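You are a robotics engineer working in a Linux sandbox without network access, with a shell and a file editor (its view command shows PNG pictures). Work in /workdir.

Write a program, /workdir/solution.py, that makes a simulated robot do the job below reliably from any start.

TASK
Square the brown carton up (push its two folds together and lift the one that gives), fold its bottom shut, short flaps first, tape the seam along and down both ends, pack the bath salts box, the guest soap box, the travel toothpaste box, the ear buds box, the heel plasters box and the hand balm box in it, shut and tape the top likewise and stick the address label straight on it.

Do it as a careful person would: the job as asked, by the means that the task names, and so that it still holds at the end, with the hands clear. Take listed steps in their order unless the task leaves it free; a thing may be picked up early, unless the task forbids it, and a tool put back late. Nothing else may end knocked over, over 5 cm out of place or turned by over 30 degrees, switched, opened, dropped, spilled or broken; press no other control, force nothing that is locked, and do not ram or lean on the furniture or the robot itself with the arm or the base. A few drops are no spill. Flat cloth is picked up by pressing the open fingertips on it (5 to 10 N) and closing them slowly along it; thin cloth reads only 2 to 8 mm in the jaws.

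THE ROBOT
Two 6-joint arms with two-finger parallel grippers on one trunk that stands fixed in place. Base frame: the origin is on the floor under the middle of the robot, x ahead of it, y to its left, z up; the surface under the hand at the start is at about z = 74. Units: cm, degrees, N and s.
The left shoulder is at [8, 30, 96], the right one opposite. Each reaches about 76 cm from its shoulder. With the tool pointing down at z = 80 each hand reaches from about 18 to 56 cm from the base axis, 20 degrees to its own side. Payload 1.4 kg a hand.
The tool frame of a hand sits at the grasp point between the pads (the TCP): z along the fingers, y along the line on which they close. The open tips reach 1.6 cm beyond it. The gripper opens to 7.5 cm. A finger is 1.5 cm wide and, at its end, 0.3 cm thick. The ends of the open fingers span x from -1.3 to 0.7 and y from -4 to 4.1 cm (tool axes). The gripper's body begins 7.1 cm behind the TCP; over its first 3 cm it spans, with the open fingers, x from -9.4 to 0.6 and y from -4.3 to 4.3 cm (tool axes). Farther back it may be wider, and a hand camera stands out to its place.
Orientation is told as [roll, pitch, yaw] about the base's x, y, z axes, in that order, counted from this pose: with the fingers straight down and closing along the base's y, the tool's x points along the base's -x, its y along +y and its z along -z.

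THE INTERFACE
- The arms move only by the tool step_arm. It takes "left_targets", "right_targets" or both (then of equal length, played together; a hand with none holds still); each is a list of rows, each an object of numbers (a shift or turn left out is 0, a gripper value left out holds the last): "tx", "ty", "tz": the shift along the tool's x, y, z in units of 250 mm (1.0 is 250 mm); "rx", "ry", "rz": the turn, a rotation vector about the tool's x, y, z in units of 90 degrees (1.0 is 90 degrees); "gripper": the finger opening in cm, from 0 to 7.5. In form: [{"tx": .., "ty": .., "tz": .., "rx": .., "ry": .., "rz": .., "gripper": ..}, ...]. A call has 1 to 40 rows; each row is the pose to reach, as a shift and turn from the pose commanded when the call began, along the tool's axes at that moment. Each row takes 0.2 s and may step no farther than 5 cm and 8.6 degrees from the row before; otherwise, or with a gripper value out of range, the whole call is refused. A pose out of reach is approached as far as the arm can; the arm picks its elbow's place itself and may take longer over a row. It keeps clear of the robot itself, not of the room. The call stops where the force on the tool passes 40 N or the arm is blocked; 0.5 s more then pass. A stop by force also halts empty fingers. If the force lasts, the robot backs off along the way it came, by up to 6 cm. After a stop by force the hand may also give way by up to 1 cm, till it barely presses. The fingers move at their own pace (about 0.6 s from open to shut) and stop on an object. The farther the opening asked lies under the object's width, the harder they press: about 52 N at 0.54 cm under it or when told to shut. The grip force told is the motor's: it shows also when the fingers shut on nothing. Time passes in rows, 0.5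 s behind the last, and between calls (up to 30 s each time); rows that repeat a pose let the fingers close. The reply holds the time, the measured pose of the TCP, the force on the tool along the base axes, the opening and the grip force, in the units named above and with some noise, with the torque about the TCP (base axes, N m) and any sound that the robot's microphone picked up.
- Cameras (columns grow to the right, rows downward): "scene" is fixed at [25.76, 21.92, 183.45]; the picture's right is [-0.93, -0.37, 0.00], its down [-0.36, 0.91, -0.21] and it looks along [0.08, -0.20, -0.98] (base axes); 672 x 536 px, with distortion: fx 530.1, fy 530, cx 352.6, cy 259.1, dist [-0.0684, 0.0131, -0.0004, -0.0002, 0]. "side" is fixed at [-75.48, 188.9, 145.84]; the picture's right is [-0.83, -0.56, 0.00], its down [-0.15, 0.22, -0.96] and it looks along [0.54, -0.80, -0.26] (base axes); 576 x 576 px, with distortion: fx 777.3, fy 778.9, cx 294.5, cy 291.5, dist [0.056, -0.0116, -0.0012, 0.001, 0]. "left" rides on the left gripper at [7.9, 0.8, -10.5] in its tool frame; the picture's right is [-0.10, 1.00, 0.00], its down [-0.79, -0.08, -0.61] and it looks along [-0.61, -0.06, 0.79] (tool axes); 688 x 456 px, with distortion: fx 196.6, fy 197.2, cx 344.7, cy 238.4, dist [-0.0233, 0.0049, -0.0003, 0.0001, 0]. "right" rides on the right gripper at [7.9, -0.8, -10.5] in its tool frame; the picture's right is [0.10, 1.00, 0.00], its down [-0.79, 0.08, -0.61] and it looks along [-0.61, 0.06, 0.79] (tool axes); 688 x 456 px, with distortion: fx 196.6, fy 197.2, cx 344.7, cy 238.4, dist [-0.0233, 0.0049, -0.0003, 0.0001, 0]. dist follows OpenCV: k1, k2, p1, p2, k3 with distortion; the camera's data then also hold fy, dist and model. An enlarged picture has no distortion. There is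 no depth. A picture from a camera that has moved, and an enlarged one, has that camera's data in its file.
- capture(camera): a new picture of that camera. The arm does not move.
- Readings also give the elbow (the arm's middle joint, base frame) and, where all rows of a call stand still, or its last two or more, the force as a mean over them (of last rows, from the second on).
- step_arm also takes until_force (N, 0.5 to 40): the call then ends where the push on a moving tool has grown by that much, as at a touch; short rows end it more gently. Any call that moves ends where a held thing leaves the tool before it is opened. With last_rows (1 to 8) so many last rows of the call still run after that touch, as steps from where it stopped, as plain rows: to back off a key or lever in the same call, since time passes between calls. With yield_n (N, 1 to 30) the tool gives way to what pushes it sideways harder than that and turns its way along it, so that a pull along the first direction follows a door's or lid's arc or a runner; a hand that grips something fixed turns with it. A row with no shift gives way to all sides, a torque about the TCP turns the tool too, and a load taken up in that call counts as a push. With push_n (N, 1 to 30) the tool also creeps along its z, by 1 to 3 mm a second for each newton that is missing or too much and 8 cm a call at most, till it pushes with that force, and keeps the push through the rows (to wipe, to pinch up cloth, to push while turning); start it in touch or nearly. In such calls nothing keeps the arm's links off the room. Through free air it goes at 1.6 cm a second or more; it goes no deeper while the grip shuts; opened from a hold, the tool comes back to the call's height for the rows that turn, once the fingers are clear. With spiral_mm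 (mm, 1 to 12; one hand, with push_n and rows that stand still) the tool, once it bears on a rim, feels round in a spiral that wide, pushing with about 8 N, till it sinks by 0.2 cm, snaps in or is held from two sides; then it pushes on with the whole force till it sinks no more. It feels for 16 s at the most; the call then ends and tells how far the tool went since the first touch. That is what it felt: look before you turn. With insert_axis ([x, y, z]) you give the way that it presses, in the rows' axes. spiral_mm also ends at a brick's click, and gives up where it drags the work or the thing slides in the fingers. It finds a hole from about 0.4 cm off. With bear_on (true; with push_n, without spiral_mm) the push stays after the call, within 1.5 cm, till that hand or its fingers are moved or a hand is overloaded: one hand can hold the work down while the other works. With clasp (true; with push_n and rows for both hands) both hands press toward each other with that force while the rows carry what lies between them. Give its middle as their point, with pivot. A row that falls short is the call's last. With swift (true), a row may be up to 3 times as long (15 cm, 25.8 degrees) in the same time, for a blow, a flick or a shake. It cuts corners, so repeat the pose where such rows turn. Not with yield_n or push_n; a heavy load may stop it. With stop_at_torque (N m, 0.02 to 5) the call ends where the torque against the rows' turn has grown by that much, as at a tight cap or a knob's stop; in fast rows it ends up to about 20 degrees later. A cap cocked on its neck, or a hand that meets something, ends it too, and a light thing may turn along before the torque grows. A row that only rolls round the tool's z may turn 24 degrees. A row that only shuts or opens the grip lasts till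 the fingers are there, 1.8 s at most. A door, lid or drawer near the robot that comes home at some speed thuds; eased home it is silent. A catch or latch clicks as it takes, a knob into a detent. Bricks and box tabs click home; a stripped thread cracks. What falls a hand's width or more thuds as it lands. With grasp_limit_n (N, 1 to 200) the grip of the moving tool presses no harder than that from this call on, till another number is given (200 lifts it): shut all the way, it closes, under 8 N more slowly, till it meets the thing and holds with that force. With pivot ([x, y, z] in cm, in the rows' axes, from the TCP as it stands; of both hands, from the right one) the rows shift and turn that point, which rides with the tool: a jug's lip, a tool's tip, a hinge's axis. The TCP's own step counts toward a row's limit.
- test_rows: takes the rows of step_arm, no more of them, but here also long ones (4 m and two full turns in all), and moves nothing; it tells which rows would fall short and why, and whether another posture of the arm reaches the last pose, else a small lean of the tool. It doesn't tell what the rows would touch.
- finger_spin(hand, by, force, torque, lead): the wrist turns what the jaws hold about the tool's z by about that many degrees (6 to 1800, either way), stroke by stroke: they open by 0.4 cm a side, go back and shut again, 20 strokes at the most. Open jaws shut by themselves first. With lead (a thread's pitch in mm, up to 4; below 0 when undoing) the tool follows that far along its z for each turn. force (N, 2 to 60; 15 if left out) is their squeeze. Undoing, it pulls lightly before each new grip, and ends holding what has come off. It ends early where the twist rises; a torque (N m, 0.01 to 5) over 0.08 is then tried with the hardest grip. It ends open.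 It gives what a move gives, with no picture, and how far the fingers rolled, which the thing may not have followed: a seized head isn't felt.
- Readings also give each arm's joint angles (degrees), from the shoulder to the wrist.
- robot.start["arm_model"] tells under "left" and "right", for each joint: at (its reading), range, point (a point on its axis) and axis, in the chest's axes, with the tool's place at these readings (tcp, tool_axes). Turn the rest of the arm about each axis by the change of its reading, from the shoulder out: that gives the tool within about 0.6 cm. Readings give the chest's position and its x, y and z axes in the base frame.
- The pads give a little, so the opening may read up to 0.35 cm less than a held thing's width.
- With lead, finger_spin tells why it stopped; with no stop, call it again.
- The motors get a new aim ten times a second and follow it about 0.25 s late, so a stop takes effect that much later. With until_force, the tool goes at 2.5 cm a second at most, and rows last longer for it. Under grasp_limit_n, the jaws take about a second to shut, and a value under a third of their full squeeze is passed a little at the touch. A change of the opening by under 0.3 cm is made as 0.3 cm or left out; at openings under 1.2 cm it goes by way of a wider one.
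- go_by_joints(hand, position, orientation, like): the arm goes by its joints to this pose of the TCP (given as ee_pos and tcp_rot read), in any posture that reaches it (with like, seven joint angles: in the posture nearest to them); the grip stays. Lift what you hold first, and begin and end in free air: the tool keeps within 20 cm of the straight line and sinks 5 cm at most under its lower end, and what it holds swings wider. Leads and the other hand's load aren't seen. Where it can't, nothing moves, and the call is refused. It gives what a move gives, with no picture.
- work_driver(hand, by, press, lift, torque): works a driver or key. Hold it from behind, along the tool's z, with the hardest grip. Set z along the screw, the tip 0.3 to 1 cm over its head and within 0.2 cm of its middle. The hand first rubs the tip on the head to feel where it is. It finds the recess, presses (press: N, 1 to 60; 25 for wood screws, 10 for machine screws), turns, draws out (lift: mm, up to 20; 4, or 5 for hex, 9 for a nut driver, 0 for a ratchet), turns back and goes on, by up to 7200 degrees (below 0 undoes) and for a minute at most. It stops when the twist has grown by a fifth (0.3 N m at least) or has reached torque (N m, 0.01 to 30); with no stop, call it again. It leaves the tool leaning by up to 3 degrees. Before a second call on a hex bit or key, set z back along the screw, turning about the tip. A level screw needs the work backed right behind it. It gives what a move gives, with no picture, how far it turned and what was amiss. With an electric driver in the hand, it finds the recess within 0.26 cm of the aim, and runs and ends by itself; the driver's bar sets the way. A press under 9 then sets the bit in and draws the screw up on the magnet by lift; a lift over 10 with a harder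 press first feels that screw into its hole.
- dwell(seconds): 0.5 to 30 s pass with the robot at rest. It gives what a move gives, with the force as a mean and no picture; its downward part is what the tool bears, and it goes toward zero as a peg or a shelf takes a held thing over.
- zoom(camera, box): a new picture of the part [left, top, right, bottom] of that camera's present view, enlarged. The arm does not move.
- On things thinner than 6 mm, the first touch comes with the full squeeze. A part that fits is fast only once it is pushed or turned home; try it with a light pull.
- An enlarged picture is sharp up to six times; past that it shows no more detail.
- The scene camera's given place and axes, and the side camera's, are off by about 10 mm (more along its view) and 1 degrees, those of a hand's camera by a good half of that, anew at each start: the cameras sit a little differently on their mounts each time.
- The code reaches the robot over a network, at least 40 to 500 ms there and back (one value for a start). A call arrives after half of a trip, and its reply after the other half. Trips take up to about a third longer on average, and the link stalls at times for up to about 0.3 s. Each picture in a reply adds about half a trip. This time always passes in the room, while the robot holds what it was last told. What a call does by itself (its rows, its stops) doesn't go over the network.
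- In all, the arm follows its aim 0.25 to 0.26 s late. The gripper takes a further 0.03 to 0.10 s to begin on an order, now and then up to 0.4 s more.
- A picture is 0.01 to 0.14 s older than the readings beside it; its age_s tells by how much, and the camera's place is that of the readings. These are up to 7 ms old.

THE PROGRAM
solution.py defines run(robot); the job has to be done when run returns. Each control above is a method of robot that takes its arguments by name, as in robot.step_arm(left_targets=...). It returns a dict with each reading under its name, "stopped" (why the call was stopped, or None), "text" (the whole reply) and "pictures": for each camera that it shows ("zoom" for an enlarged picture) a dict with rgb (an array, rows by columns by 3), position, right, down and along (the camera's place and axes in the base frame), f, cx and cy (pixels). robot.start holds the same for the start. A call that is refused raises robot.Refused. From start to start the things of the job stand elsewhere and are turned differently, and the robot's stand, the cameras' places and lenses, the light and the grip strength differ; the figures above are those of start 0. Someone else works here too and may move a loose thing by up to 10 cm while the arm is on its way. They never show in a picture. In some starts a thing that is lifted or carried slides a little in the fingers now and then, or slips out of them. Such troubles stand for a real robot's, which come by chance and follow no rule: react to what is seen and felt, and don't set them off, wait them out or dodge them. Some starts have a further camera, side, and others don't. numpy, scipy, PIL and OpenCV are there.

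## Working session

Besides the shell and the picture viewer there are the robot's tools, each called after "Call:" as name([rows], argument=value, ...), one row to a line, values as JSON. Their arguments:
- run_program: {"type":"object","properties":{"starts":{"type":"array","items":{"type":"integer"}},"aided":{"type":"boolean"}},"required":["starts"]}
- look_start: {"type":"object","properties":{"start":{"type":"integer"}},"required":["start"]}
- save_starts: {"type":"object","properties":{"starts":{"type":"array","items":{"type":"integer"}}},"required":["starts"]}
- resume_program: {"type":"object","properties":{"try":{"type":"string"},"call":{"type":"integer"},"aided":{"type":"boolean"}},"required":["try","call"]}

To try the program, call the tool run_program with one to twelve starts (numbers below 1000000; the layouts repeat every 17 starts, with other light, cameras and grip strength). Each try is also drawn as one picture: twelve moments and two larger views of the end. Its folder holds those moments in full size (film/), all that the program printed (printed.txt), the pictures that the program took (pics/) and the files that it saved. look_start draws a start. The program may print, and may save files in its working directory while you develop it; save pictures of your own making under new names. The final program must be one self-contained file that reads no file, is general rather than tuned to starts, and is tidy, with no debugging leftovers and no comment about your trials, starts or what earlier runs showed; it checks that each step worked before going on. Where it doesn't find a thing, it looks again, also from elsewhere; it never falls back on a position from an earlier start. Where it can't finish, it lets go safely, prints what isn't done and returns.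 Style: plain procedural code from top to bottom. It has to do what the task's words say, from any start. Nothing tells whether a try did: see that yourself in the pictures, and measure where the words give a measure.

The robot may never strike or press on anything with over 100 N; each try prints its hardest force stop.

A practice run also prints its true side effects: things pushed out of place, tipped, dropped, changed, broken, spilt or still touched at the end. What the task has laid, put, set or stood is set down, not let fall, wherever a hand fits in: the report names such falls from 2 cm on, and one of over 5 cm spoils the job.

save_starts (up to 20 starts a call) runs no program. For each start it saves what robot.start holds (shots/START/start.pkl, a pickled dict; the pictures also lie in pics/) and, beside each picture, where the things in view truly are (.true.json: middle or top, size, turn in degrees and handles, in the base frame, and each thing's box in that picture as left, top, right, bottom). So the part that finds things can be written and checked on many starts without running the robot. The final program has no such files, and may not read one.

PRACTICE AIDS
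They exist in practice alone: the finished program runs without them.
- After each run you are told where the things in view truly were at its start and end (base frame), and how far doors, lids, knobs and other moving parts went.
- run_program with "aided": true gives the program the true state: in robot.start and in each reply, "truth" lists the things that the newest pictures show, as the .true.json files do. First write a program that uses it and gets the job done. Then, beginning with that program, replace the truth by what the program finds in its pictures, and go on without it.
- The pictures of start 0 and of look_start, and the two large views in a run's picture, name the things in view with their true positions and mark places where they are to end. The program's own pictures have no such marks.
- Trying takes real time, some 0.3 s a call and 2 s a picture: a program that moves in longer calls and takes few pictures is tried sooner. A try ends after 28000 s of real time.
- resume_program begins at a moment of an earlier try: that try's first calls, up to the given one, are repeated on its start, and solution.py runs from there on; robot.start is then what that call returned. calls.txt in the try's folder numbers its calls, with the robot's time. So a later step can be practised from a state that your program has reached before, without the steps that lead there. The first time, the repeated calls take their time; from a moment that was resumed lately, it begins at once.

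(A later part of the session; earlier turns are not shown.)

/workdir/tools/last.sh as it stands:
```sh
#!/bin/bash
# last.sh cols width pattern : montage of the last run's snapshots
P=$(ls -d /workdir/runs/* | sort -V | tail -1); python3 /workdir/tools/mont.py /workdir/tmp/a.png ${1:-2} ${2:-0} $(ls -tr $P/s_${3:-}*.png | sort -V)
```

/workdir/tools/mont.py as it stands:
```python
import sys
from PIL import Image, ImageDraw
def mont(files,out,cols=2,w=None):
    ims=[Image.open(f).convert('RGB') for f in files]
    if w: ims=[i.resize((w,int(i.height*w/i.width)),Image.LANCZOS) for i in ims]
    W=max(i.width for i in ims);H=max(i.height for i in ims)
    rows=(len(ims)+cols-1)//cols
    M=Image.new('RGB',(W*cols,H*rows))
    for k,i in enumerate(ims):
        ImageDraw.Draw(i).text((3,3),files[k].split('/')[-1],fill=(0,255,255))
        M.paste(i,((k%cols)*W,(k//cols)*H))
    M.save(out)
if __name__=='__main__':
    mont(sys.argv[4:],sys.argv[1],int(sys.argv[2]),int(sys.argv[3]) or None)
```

```bash
cd /workdir && cat src/fold.py src/tape.py
```

```text
# ---------------------------------------------------------------- folding flaps

TIP_BALL = vec(-0.2, 0, 1.1)
FORK, SPREAD = 3.5, 6.5
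BREAK_ANGLES = (0, 15, 30, 45, 60, 75, 90)
BREAK_REACH = (6.0, 6.0, 6.2, 6.3, 6.0, 5.6, 5.3)
INTO_PINCH, OVER_FLAP = -1.2 * Z, 3.0 * Z


def with_tip(pose, push, tip=TIP_BALL):
    """The same pose, pushing with the fingertips."""
    return placed(point_of(pose, tip), pose[1], tip, push)


def facing(face):
    pair = SHORT_FACES if face in SHORT_FACES else LONG_FACES
    return pair[face == pair[0]]


def outward(face):
    return S.pose["carton"][1] @ wall_frame(face, S.shear)[1]


def seam_direction():
    """The way that the tape runs: along the carton, from the robot's right to its left."""
    along = S.pose["carton"][1][:, 0]
    return along * np.sign(along[1])


def faces_for_hands(pair):
    """The face of a pair that lies on each hand's side."""
    left = max(pair, key=lambda face: outward(face)[1])
    return {"left": left, "right": facing(left)}


def note_flaps(pair, end, angle):
    S.flaps.update({(face, end): angle for face in pair})
    note_carton(S.pose["carton"], S.shear)


def flap_spot(face, end, angle, reach=None):
    """Where the middle of the fingertips lies when they touch a flap's outer face, and that face's normal."""
    pose = compose(S.pose["carton"], flap_frame(face, end, angle, S.shear))
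    reach = np.interp(angle, BREAK_ANGLES, BREAK_REACH) if reach is None else reach
    return point_of(pose, vec(0, reach, 0.6 + WALL / 2)), pose[1][:, 2]


def folded_with(face, end):
    """A flap and those that it comes to lie on."""
    return [(face, end)] + [(short, end) for short in SHORT_FACES if face in LONG_FACES]


def flap_blocks(face, end, angle):
    return blocks_at(S.pose["carton"], [flap_block(face, end, angle, S.shear)])


def touches(hand, spot, normal, touched, blocks, rival, R=ORIENTATIONS, opening=0.0):
    """All poses with the fingertips at a spot on some blocks' face, and their margins."""
    R = R[R[:, :, 2] @ normal < -0.25]
    poses = spot - R @ TIP_BALL, R
    return poses, np.minimum(margin(hand, poses, hand_balls(opening, 1.0), blocks, rival),
                             3 * clearance(moved(hand_balls(opening, -1.0), poses), touched))


def best_touch(hand, spot, normal, rival, R=ORIENTATIONS, opening=0.0):
    """The pose that presses most squarely on a spot of the carton and leaves room, and its margin."""
    poses, margins = touches(hand, spot, normal, room(), room(*CARTON_PARTS), rival, R, opening)
    margins = np.minimum(margins, slack(hand, shifted(poses, 3 * normal)) / 6)
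    k = np.argmax(np.minimum(margins, 2.0) - poses[1][:, :, 2] @ normal)
    return pick(poses, k), margins[k]


def ghost(spot, out):
    """Balls about where a hand will be that reaches for a spot from outside and above."""
    return np.array([(*(spot + d * unit(out + 1.5 * Z)), d / 3) for d in (1, 4, 8, 12)])


def push_flap(hand, face, end, path, tip, holding):
    """Fold a flap as hard as it takes, while the other hand backs the light carton."""
    helper, out = other(hand), outward(face)
    push, held = 4.0 if face in SHORT_FACES else 6.0, where(helper)[0]
    for pose, angle in zip(path[1:], BREAK_ANGLES[1:]):
        normal = flap_spot(face, end, angle)[1]
        for _ in range(4):
            move(**{hand: [with_tip(pose, -push * normal, tip)], helper: [with_tip(holding, push * (normal @ out) * out)]}, step=1.0)
            slid = (where(helper)[0] - held) @ out
            lag = (point_of(where(hand), tip) - point_of(pose, tip) - slid * out) @ normal + 0.08 * push
            push = np.clip(push + 1.8 * (lag - 0.4), 2.0, 18.0)
            if lag < 1.0:
                break


def fork_tip(flip):
    return vec(-0.2, flip * (FORK / 2 + 0.15), 1.3)


def fork_options(hand, face, end, angle, flip, rival, leans):
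    """Poses in which the open fingers straddle a flap at this angle and the outer one's pad bears on it, and their margins."""
    slant, lean = grid(range(-60, 61, 6), leans)
    c, s = cos_sin(slant)
    R = S.pose["carton"][1] @ flap_frame(face, end, lean)[1] @ tool(vec(s, -c, 0), flip * Z)
    spot, normal = flap_spot(face, end, angle)
    poses = spot - 0.3 * normal - R @ fork_tip(flip), R
    margins = margin(hand, poses, hand_balls(FORK), room(*folded_with(face, end)), rival)
    return poses, margins if angle else np.minimum(margins, slack(hand, shifted(poses, OVER_FLAP)) / 6 + 0.5)


def plan_fork(hand, face, end, rival, first=(0,), later=range(-40, 1, 8)):
    """The pinch of a flap, the poses that fold it with the outer finger, and their least margin."""
    plans = [smoothest(hand, [fork_options(hand, face, end, angle, flip, rival, later if angle else first) for angle in BREAK_ANGLES])
             for flip in (1, -1)]
    path, least = max(plans, key=lambda plan: plan[1])
    return shifted(path[0], (FORK / 2 - 0.15 - WALL / 2) * outward(face) + INTO_PINCH), path, least


def fork_flap(hand, face, end, path, holding):
    """Let go of a pinched flap and fold it."""
    fingers(**{hand: FORK})
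    move(**{hand: path[:1]}, step=1.0)
    push_flap(hand, face, end, path, fork_tip(np.sign(path[0][1][:, 1] @ outward(face))), holding)


def plan_short_breaks(end):
    """The right hand's pinch of its short flap, each hand's poses that fold its flap, and the least margin."""
    faces = faces_for_hands(SHORT_FACES)
    rival = ghost(flap_spot(faces["right"], end, 0)[0], np.zeros(3))
    pinch, paths, margins = {}, {}, {}
    for hand in ("left", "right", "left"):
        pinch[hand], paths[hand], margins[hand] = plan_fork(hand, faces[hand], end, rival)
        rival = body_balls(hand, pinch[hand], hand_balls(0))
    return pinch["right"], paths, min(margins.values())


def break_short_flaps(end):
    """Fold the short flaps for the first time: the left one while the right one is pinched, which keeps the
    carton square, and the right one while the left hand backs the end wall."""
    faces = faces_for_hands(SHORT_FACES)
    pinch, paths, least = plan_short_breaks(end)
    print("break short", least.round(1), *[desc(h, paths[h][k]) for h in HANDS for k in (0, -1)])
    stop, out = flap_spot(faces["left"], end, 0, -0.9)
    fingers(left=FORK, right=5)
    go("left", shifted(paths["left"][0], OVER_FLAP + out))
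    go("right", shifted(pinch, OVER_FLAP - INTO_PINCH))
    move([shifted(paths["left"][0], out)], [pinch], step=1.0)
    fingers(5, right=0)
    fork_flap("left", faces["left"], end, paths["left"], pinch); fl('left')
    move(paths["left"][:2:-1] + [shifted(paths["left"][3], 3 * Z)], [pinch], step=1.5)
    note_flaps([faces["left"]], end, 45.0)
    backing, also = best_touch("left", stop, out, np.vstack([body_balls("right", pose, hand_balls(FORK)) for pose in paths["right"]]))
    print("backing", also, desc("left", backing))
    fingers(left=0)
    go("left", shifted(backing, 2.5 * out))
    move([backing], step=0.8)
    fork_flap("right", faces["right"], end, paths["right"], backing); fl('right')
    move([backing, shifted(backing, 2.5 * out)], paths["right"][:2:-1] + [shifted(paths["right"][3], 3 * Z)], step=1.5)
    note_flaps([faces["right"]], end, 45.0)


OVERBEND = (20, 55, 90, 120, 148)


def plan_overbend(end):
    """For each hand the poses that press its short flap deep into the carton, and the least margin."""
    faces = faces_for_hands(SHORT_FACES)
    blocks = room(*[(face, end) for face in SHORT_FACES])
    rivals = [ghost(flap_spot(faces["right"], end, angle)[0], outward(faces["right"])) for angle in OVERBEND]
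    paths, margins = {}, {}
    for hand in 2 * HANDS:
        face = faces[hand]
        paths[hand], margins[hand] = smoothest(hand, [
            touches(hand, *flap_spot(face, end, angle, 5.0 + (angle < 60)), flap_blocks(face, end, max(angle, 40)), blocks, rival)
            for angle, rival in zip(OVERBEND, rivals)])
        rivals = [body_balls(hand, pose, hand_balls(0, 1.0)) for pose in paths[hand]]
    return paths, min(margins.values())


def overbend_short_flaps(end):
    """Press both short flaps in so far and so long that they spring back to about level."""
    faces = faces_for_hands(SHORT_FACES)
    paths, least = plan_overbend(end)
    print("overbend", least.round(1), *[desc(h, paths[h][k]) for h in HANDS for k in (0, -1)])
    fingers(left=0, right=0)
    for hand in HANDS:
        go(hand, paths[hand][0])
    move(**{hand: [with_tip(pose, -min(3, angle / 30) * flap_spot(faces[hand], end, angle)[1])
                   for pose, angle in zip(paths[hand], OVERBEND)] for hand in HANDS}, step=1.0)
    rest(20); fl("held")
    move(**{hand: paths[hand][::-1] for hand in HANDS}, step=1.5)
    note_flaps(SHORT_FACES, end, 90.0)


def side_touches(spot, normal, touched, blocks, rival):
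    """The right hand touches a long side with both fingers, side by side, so that the carton cannot swivel."""
    R = aim(heading_of(seam_direction()) - 90, np.arange(30, 80, 5), np.zeros(10))
    return touches("right", spot, normal, touched, blocks, rival, R, SPREAD)


def plan_long_breaks(end):
    """The left hand's pinch and poses for the far flap, the right one's for the near flap and wall, and the least margin."""
    faces = faces_for_hands(LONG_FACES)
    far, near = faces["left"], faces["right"]
    stop, out = flap_spot(near, end, 0, -0.8)
    pinch, far_path, least = plan_fork("left", far, end, ghost(stop, 3 * out))
    rival = body_balls("left", pinch, hand_balls(0))
    _, near_path, also = plan_fork("right", near, end, rival, (-16, -24, -32), (-16, -24, -32))
    blocks = room("walls", *folded_with(near, end))
    backing, third = smoothest("right", [side_touches(stop + d * out, out, room(), blocks, rival) for d in (2.5, 0)])
    return pinch, far_path, near_path, backing, min(least, also, third)


def break_long_flaps(end):
    """Fold each long flap down and hold it till its crease gives; they spring back about half way."""
    faces = faces_for_hands(LONG_FACES)
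    pinch, far_path, near_path, backing, least = plan_long_breaks(end)
    print("break long", least.round(1), desc("left", pinch), desc("left", far_path[-1]), desc("right", near_path[0]), desc("right", near_path[-1]), desc("right", backing[1]))
    fingers(left=5, right=FORK)
    go("left", shifted(pinch, OVER_FLAP - INTO_PINCH))
    go("right", shifted(near_path[0], OVER_FLAP + outward(faces["right"])))
    move([pinch], [shifted(near_path[0], outward(faces["right"]))], step=1.0)
    fingers(5, left=0)
    fork_flap("right", faces["right"], end, near_path, pinch)
    move([pinch], [with_tip(near_path[-1], -8 * Z)])
    rest(15)
    move(right=near_path[:0:-1], step=1.5); fl("back")
    note_flaps([faces["right"]], end, 53.0)
    fingers(right=SPREAD)
    go("right", backing[0])
    move(right=backing[1:], step=0.8)
    fork_flap("left", faces["left"], end, far_path[:5], backing[1])
    move([far_path[3], far_path[2], shifted(far_path[2], 4 * Z)], backing[::-1], step=1.5)
    note_flaps([faces["left"]], end, 37.0)


def drag_by_far_flap(end, target):
    """Pinch the far long flap and slide the carton to a pose."""
    start, far = S.pose["carton"], faces_for_hands(LONG_FACES)["left"]
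    grips = compose(flap_frame(far, end, 0, S.shear), pinches(1.5))
    margins = np.minimum(margin("left", compose(start, grips), hand_balls(5), room((far, end))), slack("left", compose(target, grips)) / 6)
    grip = pick(grips, np.argmax(np.minimum(margins, slack("left", shifted(compose(start, grips), OVER_FLAP - INTO_PINCH)) / 6)))
    fingers(left=5)
    go("left", shifted(compose(start, grip), OVER_FLAP - INTO_PINCH))
    move([compose(start, grip)], step=1.0)
    fingers(5, left=0)
    move([compose(between(start, target, t), grip) for t in np.linspace(0, 1, 5)], step=1.0, swing=3.0, hold=2)
    fingers(left=4)
    lift(OVER_FLAP - INTO_PINCH, "left")
    note_carton(target, S.shear)


def pinches(depth, alongs=(0.0,)):
    """Ways to pinch a flap, in its own frame: anywhere along it, slanted within its plane and either way round."""
    along, slant, flip = grid(alongs, range(-60, 61, 6), (1, -1))
    c, s = cos_sin(slant)
    return vec(along, FLAP - depth, 0), tool(vec(s, -c, 0), vec(0, 0, flip))


def carry_by_short_flaps(end, target):
    """Pinch both short flaps, set the carton down at a pose and pull it square."""
    faces = faces_for_hands(SHORT_FACES)
    start, grips, paths = S.pose["carton"], pinches(1.3), {}
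    flaps = lambda hand, t: compose(between(start, target, t), flap_frame(faces[hand], end, 0, S.shear + t * (91 - S.shear)))
    for hand in HANDS:
        own = [one for name, blocks in carton_parts(S.flaps).items() if name != (faces[hand], end) for one in blocks]
        first = compose(flaps(hand, 0), grips)
        margins = np.minimum.reduce([margin(hand, first, hand_balls(5), room((faces[hand], end))), slack(hand, shifted(first, OVER_FLAP - INTO_PINCH)) / 6,
                             margin(hand, compose(flaps(hand, 1), grips), hand_balls(3), room(*CARTON_PARTS) + blocks_at(target, own))])
        k = np.argmax(np.minimum(margins, 2.5) - abs(grips[1][:, 0, 2]))
        paths[hand] = [shifted(compose(flaps(hand, t), pick(grips, k)), 0.5 * Z * (0 < t < 1)) for t in np.linspace(0, 1, 7)]
    for hand in HANDS:
        go(hand, shifted(paths[hand][0], OVER_FLAP - INTO_PINCH))
    fingers(left=5, right=5)
    move(**{hand: paths[hand][:1] for hand in HANDS}, step=1.0)
    fingers(5, left=0, right=0)
    move(**paths, step=1.0, hold=2)
    fingers(left=4, right=4)
    lift(OVER_FLAP - INTO_PINCH, *HANDS)
    note_carton(target)


# ---------------------------------------------------------------- the tape gun

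# The gun's frame: x from the handle to the roll, y to the blade's side, z up as it lies.
ROLLER, ROLL, ROLLER_RADIUS = vec(14.17, -5.05, 0), vec(3.6, 0.9, 0), 1.2
GUN_WEIGHT, GUN_CENTRE = 4.3, vec(3, -0.5, 0)
GUN_BODY = np.array([(*(ROLL + 3.4 * toward(a) + z * Z), 2.0) for a in range(0, 360, 40) for z in (-1, 1)]
                    + [(x, -1.7, -0.6, 1.6) for x in (-14, -11.5, -9, -6.5, -4)])
GUN_NOSE = np.array([(*(ROLLER + z * Z), ROLLER_RADIUS) for z in (-1.6, 0, 1.6)] + [(11.5, -3.2, -2, 1.2), (9.5, -2.2, -2, 1.6)])
GUN_BLOCKS = [block((-9, -1.7, -0.6), (6.4, 1.1, 1.6)), block(ROLL, (5.2, 5.2, 2.9)), block((12, -3.7, 0), (3.4, 2.6, 2.9))]


def gun_axes(travel, tilt):
    """The gun upright over its roller, its handle tilted ahead by an angle."""
    c, s = cos_sin(vec(tilt))
    return axes_of(-s * travel - c * Z, s * Z - c * travel, np.cross(Z, travel))


def roller_spot(end, along, down):
    """The roller's middle when it lies at a distance along the seam and below its place on top of the carton."""
    return S.pose["carton"][0] + along * seam_direction() + (HIGH + WALL / 2 + ROLLER_RADIUS - down) * Z


def holding_gun(grip, roller, axes):
    return compose((roller - axes @ ROLLER, axes), grip)


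GUN_GRIPS = {"plain": (vec(-6, -1.7, -0.6), aim(0, 20)), "reversed": (vec(-6, -1.7, -0.6), aim(0, 10, 180))}


def note_gun(pose):
    S.pose["gun"], S.blocks["gun"] = pose, blocks_at(pose, GUN_BLOCKS)


def take_gun(grip):
    """Take the gun by its handle and raise it a little."""
    pose = compose(S.pose["gun"], grip)
    fingers(right=5.5)
    go("right", shifted(pose, -6 * pose[1][:, 2]))
    move(right=[pose], step=1.0, hold=1)
    fingers(5, right=0)
    del S.blocks["gun"]
    S.carried["right"] = moved(np.vstack([GUN_BODY, GUN_NOSE]), invert(grip))
    S.load["right"] = GUN_WEIGHT, point_of(invert(grip), GUN_CENTRE)
    move(right=[shifted(pose, 2.5 * Z)], step=1.0)


def lay_gun(grip, target):
    pose = compose(target, grip)
    go("right", shifted(pose, 2.5 * Z))
    move(right=[pose], step=0.6)
    del S.load["right"], S.carried["right"]
    move(right=[pose], hold=1)
    fingers(right=5.5)
    move(right=[shifted(pose, -6 * pose[1][:, 2])])
    note_gun(target)


def straddle(along, lean):
    """The left hand's pose with a fingertip on each long flap."""
    R = aim(heading_of(-seam_direction()), lean)
    return roller_spot(None, along, ROLLER_RADIUS - 0.5) - R @ TIP_BALL, R


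def rolling(along, down, tilt, push=np.zeros(3)):
    """The right hand's pose with the gun's roller at a place on the seam, where it exerts a force."""
    grip = GUN_GRIPS["reversed"]
    return placed(roller_spot(None, along, down), gun_axes(seam_direction(), tilt) @ grip[1], point_of(invert(grip), ROLLER), push)


END_WALL = LONG + ROLLER_RADIUS
LAST_WALL = ((9.5, 0, 30), (END_WALL + 1, -1, 55), (END_WALL, 7, 55), (END_WALL, 7, 35))


def gun_and_arm(pose):
    local = np.vstack([hand_balls(2.2), moved(np.vstack([GUN_BODY, GUN_NOSE]), invert(GUN_GRIPS["reversed"]))])
    return body_balls("right", pose, local)


def plan_hold():
    """The left hand's pose that presses on the carton's top while the gun works on the last wall, and its margin."""
    rival = np.vstack([gun_and_arm(rolling(*stage)) for stage in LAST_WALL])
    heading, lean, along = grid(range(-130, -50, 10), (36, 46, 56), (-4, 0, 4))
    R = aim(heading, lean)
    poses = roller_spot(None, along[:, None], ROLLER_RADIUS - 0.5) + 5 * np.cross(seam_direction(), Z) - R @ TIP_BALL, R
    margins = margin("left", poses, hand_balls(0, 1.0), room(*CARTON_PARTS), rival)
    k = np.argmax(margins)
    return margins[k], pick(poses, k), along[k]


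def hold_flaps_down(end):
    """Press both long flaps shut with the left hand, a finger on each."""
    pose, aside = straddle(6, 50), np.cross(seam_direction(), Z)
    fingers(left=7.5)
    go("left", shifted(pose, 7 * Z + 0.8 * aside))
    move([with_tip(shifted(pose, 3.5 * Z + 0.8 * aside), -4 * Z), with_tip(shifted(pose, 1.5 * Z), -10 * Z), with_tip(pose, -20 * Z)], step=0.7)
    note_flaps(LONG_FACES, end, 90.0)


def tape_seam():
    """Roll tape up the first end wall, along the seam and down the last wall, and cut it there."""
    ahead, down = 6 * seam_direction(), -6 * Z
    go("right", rolling(-END_WALL - 2.5, 4.2, 10))
    move(right=[rolling(-END_WALL, 4.2, 10), rolling(-END_WALL, 4.2, 10, ahead)], step=0.6, hold=3); gt('press')
    move(right=[rolling(-END_WALL, 2.2, 10, ahead), rolling(-END_WALL, 2.2, 10)], step=0.6); gt('up')
    move(right=[rolling(-END_WALL - 0.5, -1, 10), rolling(-10.2, -1, 10), rolling(-10.2, 0, 10)], step=0.6, hold=1); gt('over')
    move(right=[rolling(-10.2, 0, 10, down), rolling(1, 0, 10, down)], step=0.6); gt('half')
    pose = straddle(6, 50)
    move([pose, shifted(pose, 3 * Z + 2 * seam_direction())], step=1.0)
    fingers(left=0)
    go("left", (vec(35, 35, 105), aim(-10, 30)))
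    move(right=[rolling(9.5, 0, 30, down)], step=0.6); gt('9.5')
    checkpoint('top')
    last_wall()


def last_wall():
    ahead, down = 6 * seam_direction(), -6 * Z
    least, pose, *_ = plan_hold(); print('hold', least, _, desc('left', pose))
    go("left", shifted(pose, 3 * Z))
    move([pose, with_tip(pose, -22 * Z)], step=0.8)
    move(right=[rolling(9.5, 0, 30), rolling(10, -1, 35), rolling(END_WALL + 1, -1, 55), rolling(END_WALL + 1, 2.4, 55), rolling(END_WALL, 2.4, 55)], step=0.7); gt('wall')
    move(right=[rolling(END_WALL, 2.4, 55, -ahead)], step=0.5, hold=1); gt('press')
    move(right=[rolling(END_WALL, 7.2, 55, -ahead)], step=0.5, hold=1); gt('down'); snap('a', roller_spot(None, 8, 3), 35)
    checkpoint('down')
    for tilt in (48, 41, 34, 27):
        move(right=[rolling(END_WALL, 7.2, tilt, -ahead)], step=0.5, hold=1); gt(tilt)
    move(right=[rolling(END_WALL + 1, 7.2, 27), rolling(END_WALL + 4, 5, 27), rolling(END_WALL + 2, -8, 20)], step=1.0); gt('off')
    move([pose, shifted(pose, 4 * Z)])
```

```bash
cd /workdir && cat src/turn.py src/pack.py exp/e48.py; tools/last.sh 2 600
```

```text
# ---------------------------------------------------------------- turning the carton over

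def carton_blocks(pose, *without):
    return blocks_at(pose, [one for name, blocks in carton_parts(S.flaps, S.shear).items() if name not in without for one in blocks])


def lowest(pose):
    return min(centre[2] - abs(R[2]) @ half for centre, R, half in carton_blocks(pose))


def tumble(start, angle, place, spin=0.0, clear=0.0):
    """The carton's poses as it is turned about its long axis on the table, while it slides to a place and spins about the vertical."""
    poses = []
    for t in np.linspace(0, 1, 1 + round(abs(angle) / 15)):
        pose = start[0] + t * (place - start[0]) * (1, 1, 0), turn(Z, t * spin) @ start[1] @ turn(X, t * angle)
        poses.append(shifted(pose, (TABLE + clear * (0 < t < 1) - lowest(pose)) * Z))
    return poses


def best_grip(hand, grips, poses, opening, touched):
    """Of some grips in the carton's frame the one that leaves most room through all its poses, and that margin."""
    margins = [margin(hand, compose(pose, grips), hand_balls(opening), room(*CARTON_PARTS)) for pose in poses]
    margins.append(2 * clearance(moved(hand_balls(opening, -0.5), compose(poses[0], grips)), carton_blocks(poses[0], *touched)))
    for pose in (poses[0], poses[-1]):
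        place, R = compose(pose, grips)
        margins.append(slack(hand, (place - 4.5 * R[:, :, 2], R)) / 6)
    least = np.minimum.reduce(margins)
    k = np.argmax(np.minimum(least, 2.5) + 0.05 * np.mean(margins, 0))
    return pick(grips, k), least[k]


def backed_off(pose, by=4.5):
    return shifted(pose[:2], -by * pose[1][:, 2])


def carry(hand, grip, poses):
    """Lead the pinched carton through its poses and let go of it."""
    move(**{hand: [compose(pose, grip) for pose in poses[1:]]}, step=1.2, swing=4.0, hold=2); fl('carried'); show('', [hand])
    fingers(**{hand: 3.0})
    note_carton(poses[-1], S.shear)


def lay_on_side(place, spin):
    """Pinch the far top flap by its end, past the short flap, and lay the carton on its near wall."""
    start, far = S.pose["carton"], faces_for_hands(LONG_FACES)["left"]
    poses = tumble(start, 90 if far == "back" else -90, place, spin, clear=0.2)
    inward = -seam_direction()
    pinch = point_of(compose(start, flap_frame(far, "top", 0, S.shear)), 3.2 * Y) - 10.3 * inward, aim(heading_of(inward), 50, 180)
    grip = compose(invert(start), pinch)
    spot = roller_spot(None, -1, ROLLER_RADIUS - 0.5) + 5 * outward(far)
    press, also = best_touch("left", spot, Z, body_balls("right", pinch, hand_balls(3.0)) + (0, 0, 0, 3))
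    print("lay", also, desc("right", pinch), desc("right", compose(poses[-1], grip)), desc("left", press))
    fingers(right=3.0, left=0)
    go("right", shifted(pinch, -4.5 * inward + Z))
    go("left", shifted(press, 3 * Z))
    move([press, with_tip(press, -22 * Z)], step=0.8); fl('pressed')
    move(right=[shifted(pinch, -2.5 * inward), with_tip(pinch, 6 * inward)], step=0.6, hold=2); fl('in'); show(); snap('a', start[0], 45)
    fingers(5, right=0)
    move([press], [pinch], step=0.8); fl('pinched'); show()
    lift(4 * Z, "left")
    park("left")
    carry("right", grip, poses); snap('b', start[0], 45)
    move(right=[backed_off(compose(poses[-1], grip), 5)], step=1.0)


def raise_carton(face, end, angle, place, spin=0.0):
    """Pinch the upper long flap of the lying carton and stand it up."""
    poses = tumble(S.pose["carton"], angle, place, spin, clear=0.2)
    grip, least = best_grip("left", compose(flap_frame(face, end, 0, S.shear), pinches(1.5, (-4, 0, 4))), poses, 4.0, [(face, end)])
    pinch = compose(poses[0], grip)
    print("raise", least, grip[0], desc("left", pinch), desc("left", compose(poses[-1], grip)))
    fingers(left=4.0)
    go("left", backed_off(pinch, 5.5))
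    move([pinch], step=1.0)
    fingers(5, left=0)
    carry("left", grip, poses)
    lift(OVER_FLAP - INTO_PINCH, "left")


def slide_carton(target):
    """Pinch a long top flap and slide the carton to a pose."""
    poses = [between(S.pose["carton"], target, t)[:2] for t in np.linspace(0, 1, 5)]
    plans = [(hand, *best_grip(hand, compose(flap_frame(face, "top", 0, S.shear), pinches(1.5, (-3, 0, 3))), poses, 4.0, [(face, "top")]))
             for hand in HANDS for face in LONG_FACES]
    hand, grip, least = max(plans, key=lambda plan: plan[2])
    pinch = compose(poses[0], grip)
    print("slide", hand, least, grip[0], desc(hand, pinch), desc(hand, compose(poses[-1], grip)))
    fingers(**{hand: 4.0})
    go(hand, backed_off(pinch, 4.5))
    move(**{hand: [pinch]}, step=1.0)
    fingers(5, **{hand: 0})
    carry(hand, grip, poses)
    move(**{hand: [backed_off(compose(poses[-1], grip))]})


# ---------------------------------------------------------------- moving and packing the boxes

# Each box's size, and its slot in the order of packing: x, y, the height of what lies under it, and its turn.
# Tall boxes stay near the middle, clear of the short flaps as these swing in.
BOXES = {"heel plasters box": ((7.5, 5.0, 2.4), (7.0, 3.5, 0.0, 0)),
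         "travel toothpaste box": ((11.5, 3.4, 2.8), (-4.8, -3.1, 0.0, 0)),
         "guest soap box": ((8.2, 5.2, 3.0), (6.5, -2.3, 0.0, 0)),
         "bath salts box": ((8.8, 5.2, 4.0), (-1.1, 3.5, 0.0, 0)),
         "hand balm box": ((5.6, 4.8, 4.0), (-0.7, -4.3, 2.8, 0)),
         "ear buds box": ((7.8, 4.8, 3.8), (-0.5, 2.9, 4.0, 90))}
FLOOR, RELEASE_HEIGHT, BOX_SQUEEZE = -4.5, 1.2, 14


def box_size(name):
    return np.array(BOXES[name][0])


def box_block(name, pose):
    return block(pose[0], box_size(name) / 2, pose[1])


def note_box(name, pose):
    S.pose[name], S.blocks[name] = pose, [box_block(name, pose)]


def box_balls(name):
    """Balls along a box's edges, in its own frame."""
    half = box_size(name) / 2 - 0.3
    steps = vec(*grid(np.linspace(-1, 1, 7), (-1, 0, 1), (-1, 1)))
    return np.array([(*(step * half), 0.3) for step in steps if (abs(step) == 1).sum() > 1])


def box_grips(name):
    """Ways to hold a box from above, in its own frame: anywhere along it, leaning, and across either side that fits."""
    length, width, height = box_size(name)
    place, lean, yaw = grid(np.linspace(-1, 1, 7), range(-72, 73, 6), range(0, 360, 180 if length > 6 else 90))
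    R = aim(yaw, lean)
    tip = toward(yaw) * (place * (np.where(yaw % 180, width, length) / 2 - 1.5))[:, None] + (height / 2 - 1.4) * Z
    return tip - R @ TIP, R


def grip_width(name, grip):
    return abs(grip[1][..., 1]) @ box_size(name)


def swayed(pose, grips, yaws, tilts):
    """The box's poses when it is turned a little about the grip, as the jaws will set it straight, and what that costs."""
    yaw, tilt = grid(yaws, tilts)
    across = axes_of(np.cross(grips[1][:, :, 1], Z), grips[1][:, :, 1], Z)[:, None]
    R = across @ turn(Z, yaw) @ turn(X, tilt) @ transposed(across)
    pivot = point_of(grips, TIP)[:, None] * (1, 1, 0)
    return compose(pose, (pivot - apply(R, pivot), R)), abs(yaw) / 45 + abs(tilt) / 25


def best_of_each(poses, scores):
    chosen = np.arange(len(scores)), scores.argmax(1)
    return pick(poses, chosen), scores[chosen]


def table_options(hand, name, pose, grips, yaws=(0,), tilts=(0,)):
    """For each grip the hand's best pose at a box on the table, and its score."""
    boxes, cost = swayed(pose, grips, yaws, tilts)
    poses = compose(boxes, (grips[0][:, None], grips[1][:, None]))
    local = hand_balls(7.0)
    margins = np.minimum.reduce([margin(hand, poses, local, room(name)[1:]), slack(hand, shifted(poses, 4 * Z)) / 6 + 0.5])
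    fine = margins > -1
    balls = moved(local, pick(poses, fine))
    margins[fine] = np.minimum.reduce([margins[fine], 0.8 + clearance(balls, [TABLE_TOP]), 1.0 + 2 * clearance(balls, [box_block(name, pose)])])
    # Where the jaws meet the box askew, both have to land well short of its ends.
    seen = compose(invert(pose), poses)
    skew = np.minimum(abs(seen[1][..., :2, 1]).min(-1), 0.7)
    lengthwise = abs(np.cross(grips[1][:, :, 1], Z))
    to_end = (lengthwise * (box_size(name) / 2 - abs(point_of(grips, TIP)))).sum(-1)[:, None]
    short = 1.4 + grip_width(name, grips)[:, None] / 2 * skew / np.sqrt(1 - skew ** 2) - to_end
    return best_of_each(poses, np.minimum(margins, 1.5) - cost - 4 * np.maximum(short, 0))


def deck():
    """The open carton's frame for packing: at its floor, x to the robot's right."""
    along = -seam_direction()
    return S.pose["carton"][0] + FLOOR * Z, axes_of(along, np.cross(Z, along), Z)


def slot_pose(name, above=0.0):
    x, y, z, yaw = BOXES[name][1]
    return compose(deck(), (vec(x, y, z + above + box_size(name)[2] / 2), turn(Z, yaw)))


def shaft(*without):
    """The room's blocks, with the open carton's walls and flaps made thick outward."""
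    rim = HIGH + FLAP - FLOOR
    walls = [block(side * (inner + 1.2) + rim / 2 * Z, (LONG + WIDE - inner + 1) * (1 - abs(side) - Z) + 1.2 * abs(side) + rim / 2 * Z)
             for axis, inner in ((X, LONG - WALL), (Y, WIDE - WALL)) for side in (axis, -axis)]
    return room(*CARTON_PARTS, *without) + blocks_at(deck(), walls)


def slot_options(name, grips):
    """For each grip the right hand's best pose to let go of a box in its slot, and its score."""
    boxes, cost = swayed(slot_pose(name, RELEASE_HEIGHT), grips, (0,), range(-24, 25, 3))
    poses = compose(boxes, (grips[0][:, None], grips[1][:, None]))
    margins = np.minimum(margin("right", poses, hand_balls(grip_width(name, grips).max() + 0.7), shaft(name)),
                         slack("right", shifted(poses, 5 * Z)) / 6 + 0.5)
    return best_of_each(poses, np.minimum(margins, 1.5) - 0.2 * cost - 0.03 * norm(grips[0][:, None, :2]))


def way_out(pose, local, blocks, height):
    """Poses that take the right hand up out of the carton, each where it has most room."""
    rng, path = np.random.default_rng(0), [pose[:2]]
    shifts, spins = rng.normal(0, 0.45, (300, 3)) * (1, 1, 0), rng.normal(0, 0.055, (300, 3))
    while path[-1][0][2] < height:
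        options = path[-1][0] + 1.2 * Z + shifts, from_rotvec(spins) @ path[-1][1]
        margins = margin("right", options, local, blocks)
        path.append(pick(options, np.argmax(np.minimum(margins, 2.5) - 0.1 * norm(shifts) - norm(spins))))
    return path


def take_box(hand, name, pose, grip):
    fingers(**{hand: 7.0})
    go(hand, shifted(pose, 4 * Z))
    move(**{hand: [pose]}, step=1.0, hold=1); show('at', [hand])
    fingers(7, **{hand: 0}, grasp_limit_n=BOX_SQUEEZE)
    del S.blocks[name]
    S.carried[hand] = moved(box_balls(name), invert(grip))
    move(**{hand: [shifted(pose, 4 * Z)]}, step=1.0, hold=1); show('up', [hand]); print(S.now[hand + '_grip_force'])


def let_go(hand, name, pose, opening):
    fingers(**{hand: opening}, grasp_limit_n=200)
    del S.carried[hand]
    note_box(name, pose)


def plan_shift(name, targets):
    """The hand, grip, poses and target with which a box is best taken to one of some places on the table, and the score."""
    grips, plans = box_grips(name), []
    for hand in HANDS:
        takes, scores = table_options(hand, name, S.pose[name], grips, (0, -12, 12, -24, 24, -36, 36), (0, -10, 10, -20, 20, -30, 30))
        best = np.argsort(-scores)[:40]
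        for target, worth in targets if scores.max() > -1.5 else ():
            sets, also = table_options(hand, name, target, pick(grips, best))
            total = scores[best] + np.minimum(also, worth) + 3 * np.minimum(also, 0.5)
            k = total.argmax()
            plans.append((total[k], hand, pick(grips, best[k]), pick(takes, best[k]), pick(sets, k), target, scores[best[k]], also[k], worth))
    return max(plans, key=lambda plan: plan[0])


def shift_box(name, targets):
    _, hand, grip, taking, setting, target, *info = plan_shift(name, targets)
    print('shift', name, hand, np.round(info, 1), desc(hand, taking), desc(hand, setting), target[0])
    take_box(hand, name, taking, grip)
    go(hand, shifted(setting, 3 * Z))
    move(**{hand: [with_tip(setting, -1.5 * Z)]}, step=0.8, hold=1)
    let_go(hand, name, target, 7.0)
    lift(4 * Z, hand)
    return hand


def lying(name, x, y, yaw):
    return vec(x, y, TABLE + box_size(name)[2] / 2), turn(Z, yaw)


def plan_packing(name, pose, grips, releases, scores):
    """The grip and the poses with which the right hand best takes a box from a pose to its slot, and what that loses."""
    plans = []
    for half_turn in (0, 180):
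        takes, also = table_options("right", name, (pose[0], pose[1] @ turn(Z, half_turn)), grips)
        total = 3 * (scores - scores.max()) + np.minimum(also - 1.0, 0) + 1.0
        k = total.argmax()
        plans.append((total[k], pick(grips, k), pick(takes, k), pick(releases, k)))
    return max(plans, key=lambda plan: plan[0])


def slot_choices(name):
    grips = box_grips(name)
    releases, scores = slot_options(name, grips)
    best = np.argsort(-scores)[:30]
    return pick(grips, best), pick(releases, best), scores[best]


def staging_places(name, choices):
    places = [lying(name, *place) for place in zip(*grid((40, 44, 48), (3, 7, 11), range(0, 180, 20)))]
    places = [place for place in places if clearance(moved(box_balls(name), place), room(name)[1:]) > 1.5]
    return [(place, plan_packing(name, place, *choices)[0]) for place in places]


def pack_box(name):
    choices = slot_choices(name)
    if plan_packing(name, S.pose[name], *choices)[0] < 0.5:
        if shift_box(name, staging_places(name, choices)) == "left":
            go("left", (vec(35, 35, 100), aim(0, 20)))
        look(name)
    score, grip, taking, release = plan_packing(name, S.pose[name], *choices)
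    print('pack', name, score.round(1), choices[2][0].round(1), grip[0], desc('right', taking), desc('right', release))
    take_box("right", name, taking, grip)
    rim = S.pose["carton"][0][2] + HIGH + FLAP
    way_in = way_out(release, riding("right"), shaft(), rim + 8)[::-1]
    go("right", way_in[0])
    move(right=way_in[1:], step=1.0, swing=4.0, hold=1); show('in', ['right']); snap(name[:3], S.pose['carton'][0], 35)
    opening = grip_width(name, grip) + 0.7
    let_go("right", name, slot_pose(name), opening)
    move(right=way_out(release, hand_balls(opening), shaft(name), rim + 3)[1:], step=1.5)
def main():
    hold_flaps_down('top'); sync_upright('held')
    turned=(vec(45.7,-49.8,76.9), turn(Z,62.0)); note_gun(turned)
    GUN_GRIPS['reversed']=(vec(-6,-1.7,-0.6),GUN_GRIPS['reversed'][1])
    take_gun(GUN_GRIPS['reversed']); lift(8*Z,'right')
    GUN_GRIPS['reversed']=(vec(-6.5,-1.7,-1.5),GUN_GRIPS['reversed'][1])
    checkpoint('gun')
    tape_seam()
    park('left'); go('right',shifted(compose(turned,GUN_GRIPS['reversed']),10*Z))
    sync_upright('taped'); snap('b', roller_spot(None, 0, 3), 35)
    checkpoint('taped')
```

View /workdir/tmp/a.png

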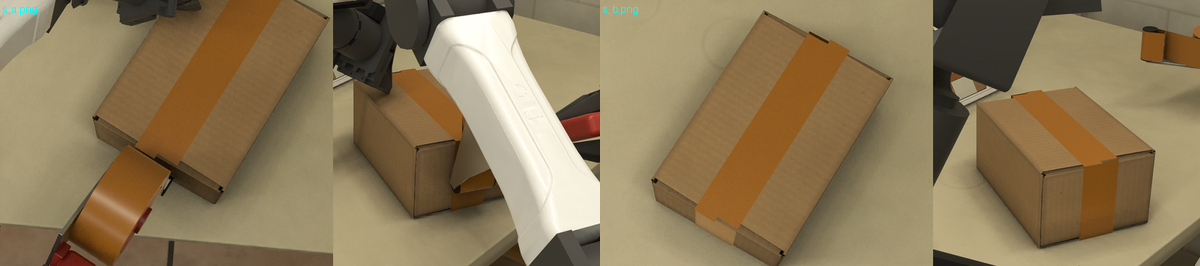

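```bash
cd /workdir && cat runs/072_start5/printed.txt | tail -50; cat exp/e15.py; sed -n 1,400p old/src1/dev.py | grep -n "def " 
```

```text
504 held btf=90 bw=93 fbf=90 ftf=90 ltf=90 lw=87 rtf=90 rw=87 [52.6, -0.4, 79.2] -27.0 90
== checkpoint gun at call 510 t=1180.6
  [call 513 heard: rip]
513 press roller [-12.6   0.2  -4.8] b=10 C [52.6, -0.4, 79.2] -27.0
514 up roller [-13.3   0.3  -2.6] b=11 C [52.6, -0.4, 79.2] -27.0
515 over roller [-10.6  -0.5   0.2] b=10 C [52.6, -0.4, 79.2] -27.0
  [call 516 heard: rip, rip, rip, rip]
516 half roller [ 0.1  0.  -0.1] b=11 C [52.6, -0.4, 79.2] -27.0
  [call 520 heard: rip, rip, rip, rip]
520 9.5 roller [ 9.2  0.4 -0.3] b=30 C [52.6, -0.4, 79.2] -27.0
== checkpoint top at call 520 t=1224.1
hold 3.795738769458066 [-4.0] (hd -90 lean 56 q [36. 51. 51.])
523 wall roller [12.7  0.  -2.6] b=55 C [52.6, -0.4, 79.2] -27.0
524 press roller [11.4  1.  -2.2] b=57 C [52.6, -0.4, 79.2] -27.0
  [call 525 heard: rip, rip, snap, rip]
525 down roller [11.5  0.7 -6.7] b=56 C [52.6, -0.4, 79.2] -27.0
== checkpoint down at call 527 t=1246.8
528 48 roller [11.5  0.7 -6.8] b=50 C [52.6, -0.4, 79.2] -27.0
529 41 roller [11.4  0.4 -6.8] b=43 C [52.6, -0.4, 79.2] -27.0
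  [call 530 heard: snap]
530 34 roller [11.6  0.2 -6.8] b=36 C [52.7, -0.4, 79.2] -28.0
531 27 roller [11.9 -0.6 -6.2] b=29 C [52.7, -0.4, 79.2] -28.0
532 off roller [14.8  0.1  8.1] b=20 C [52.7, -0.4, 79.2] -28.0
538 taped bw=93 [52.7, -0.4, 79.2] -28.0 90
== checkpoint taped at call 540 t=1282.1
== checkpoint end at call 540 t=1282.1
def square():
    C,u,v,G=frame(); A0=C-11*u
    zl=0.2
    RL=G@rpy(-30,-8,0)
    RRf=lambda tilt,lean: G@turn(X,tilt)@turn(Y,-lean)@TOOL_DOWN@turn(Z,-90)
    RR=RRf(15,10); print(RR@X)
    BACK=vec(-1.3,0,1.6)
    A=A0; B=A+22*u
    swing_to('left',tp(A-1.5*u+8*Z,RL)); swing_to('right',tp(B+16.5*u+8*Z,RR,tip=BACK))
    move([tp(A-1.5*u+3*Z,RL)],[tp(B+16.5*u+3*Z,RR,tip=BACK)])
    move([tp(A-1*u+zl*Z,RL,-3*Z),tp(A+zl*Z,RL,6*u-2*Z)],[tp(B+16.5*u+0.2*Z,RR,-2*Z,BACK),tp(B+15*u+0.3*Z,RR,-6*u,BACK)],step=0.7,hold=1); show()
    for th,F,sh,zl,tilt,Fz in ((0,10,0,.2,15,0),(9,12,0,.2,15,0),(9,22,0,.2,15,0),(15,18,0,.2,15,0),(25,12,0,.2,15,0),(35,8,0,.2,13,0),(50,6,0,.2,10,0),(65,5,0,.3,5,0),(85,4,0,.9,0,0),(90,4,7.5,.9,0,0),(105,4,7.5,.6,-5,2),(120,2,7.5,.6,-8,6)):
        A=A0+sh*u; B=A+22*u
        deep=min(1.5,0.6+th/40)
        K=B+15*(cs(th)[0]*u+cs(th)[1]*Z)+0.9*Z+0.35*cs(th)[1]*u
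        RR=RRf(tilt,10+min(th,70)*0.3)
        if th>60: RL=G@rpy(-30-(th-60)/3,-8,0)
        d=unit(A-K); c=BACK+deep*vec(-0.7,0,-1)
        L=tp(A+zl*Z-0.35*cs(th)[1]*u,RL,-F*d*[1,1,0]-2*Z*(th<60)); R_=tp(K,RR,F*d-Fz*Z,c)
        move([L],[R_],step=1); carton_truth(f'{th} {slack("right",R_):.0f} {(aimed("right")[0]-where("right")[0]).round(1)}')
    snap('a',B,50)
    checkpoint('press')
    move([tp(A+zl*Z+14*unit(Z-u),RL)]); carton_truth('alone')
    for th,Fz in ((130,7),(138,6),(125,4),(110,2),(95,1),(85,0)):
        K=B+15*(cs(th)[0]*u+cs(th)[1]*Z)+0.6*Z+0.35*cs(th)[1]*u
        move(right=[tp(K,RR,-Fz*Z,c)],step=1,hold=1); carton_truth(th)
    move(right=[tp(K+5*u+3*Z,RR,tip=c)]); carton_truth('free')
def main():
    dev_flaw(5)
    play({h:[S.sent[h]]*4 for h in HANDS},{'left':0,'right':0})
    square()
10:    def __init__(self, robot, n=0):
15:    def _t(self, r):
21:    def __getattr__(self, name):
23:        def call(**k):
37:def checkpoint(name):
44:def dev_begin(robot, resume=None):
56:def show(tag="", hands=HANDS):
62:def project_dev(pic, P):
72:def snap(name, centre=None, size=40, cams=("scene", "side")):
91:def dev_cams(robot):
95:def carton_truth(tag="", refresh=True):
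107:def close_up(name, hand, point, size):
125:def tp(p, R, F=np.zeros(3), tip=TIP0):
129:def theta():
136:def look(tag=""):
146:def dev_flaw(n):
150:def jlog(h):
156:def frame():
160:def cs(th): return math.cos(math.radians(th)), math.sin(math.radians(th))
161:def corner(B,u,th,r=15):
167:def gun_axes(s, beta):
171:def gun_pose(roller, G, F=np.zeros(3)):
174:def gun_truth(tag=''):
178:def see(point, size=25):
183:def cam_pose(hand, eye, target, up):
189:def best_view(hand, eye, target):
196:def box_truth(refresh=True, tag=None):
217:def clasp_pose(O,a,e,side,ang,flip,F=0,out=0):
222:def tip(h0,h1,w0,to=None,F=7,snaps=True,sign=1):
226:    def P(h,t,up,F,out=0,c=None):
236:    def both(seq,**k): move(*[[P(h,*s) for s in seq] for h in HANDS],**k)
246:def flaps_truth():
248:def standing(x, y, heading, up):
252:def pinch_local(face, end, along, depth, psi, flip):
256:def tip_path(a, b, n=8, lift=1.5):
264:def tip_plan(a, b, hand, along, psi, flip, pre, n=6):
269:def tip_score(a, b):
271:    def score(hand, along, psi, flip, pre):
278:def panel(face, end):
282:def fl(tag=''):
284:def arc(H, inward, r, a, up=Z):
287:def flap_push(C, face, end, a, R, along=0.0, r=5.8):
290:def fold_score(C, hand, face, end, a, along=0.0, flaps={}):
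293:    def score(h, lean, roll):
299:def hinges(end):
309:def lerp_R(keys, a):
312:def need(hand, poses, least=2):
315:def fold_plan(C, hand, face, end, angles, along, flaps={}, other=None):
318:    def mix(o, a):
320:    def score(*o):
329:def tip_over(b):
342:def up(hand, dz, *more):
344:def yaw_carton(C, D, end='bottom'):
345:    def sc(along, psi, flip):
353:def break_long(C, end, flaps, top=80):
356:    def P(h, a, F):
362:    def both(seq, **k): move(*[[P(h, *a) for a in seq] for h in HANDS], **k)
```

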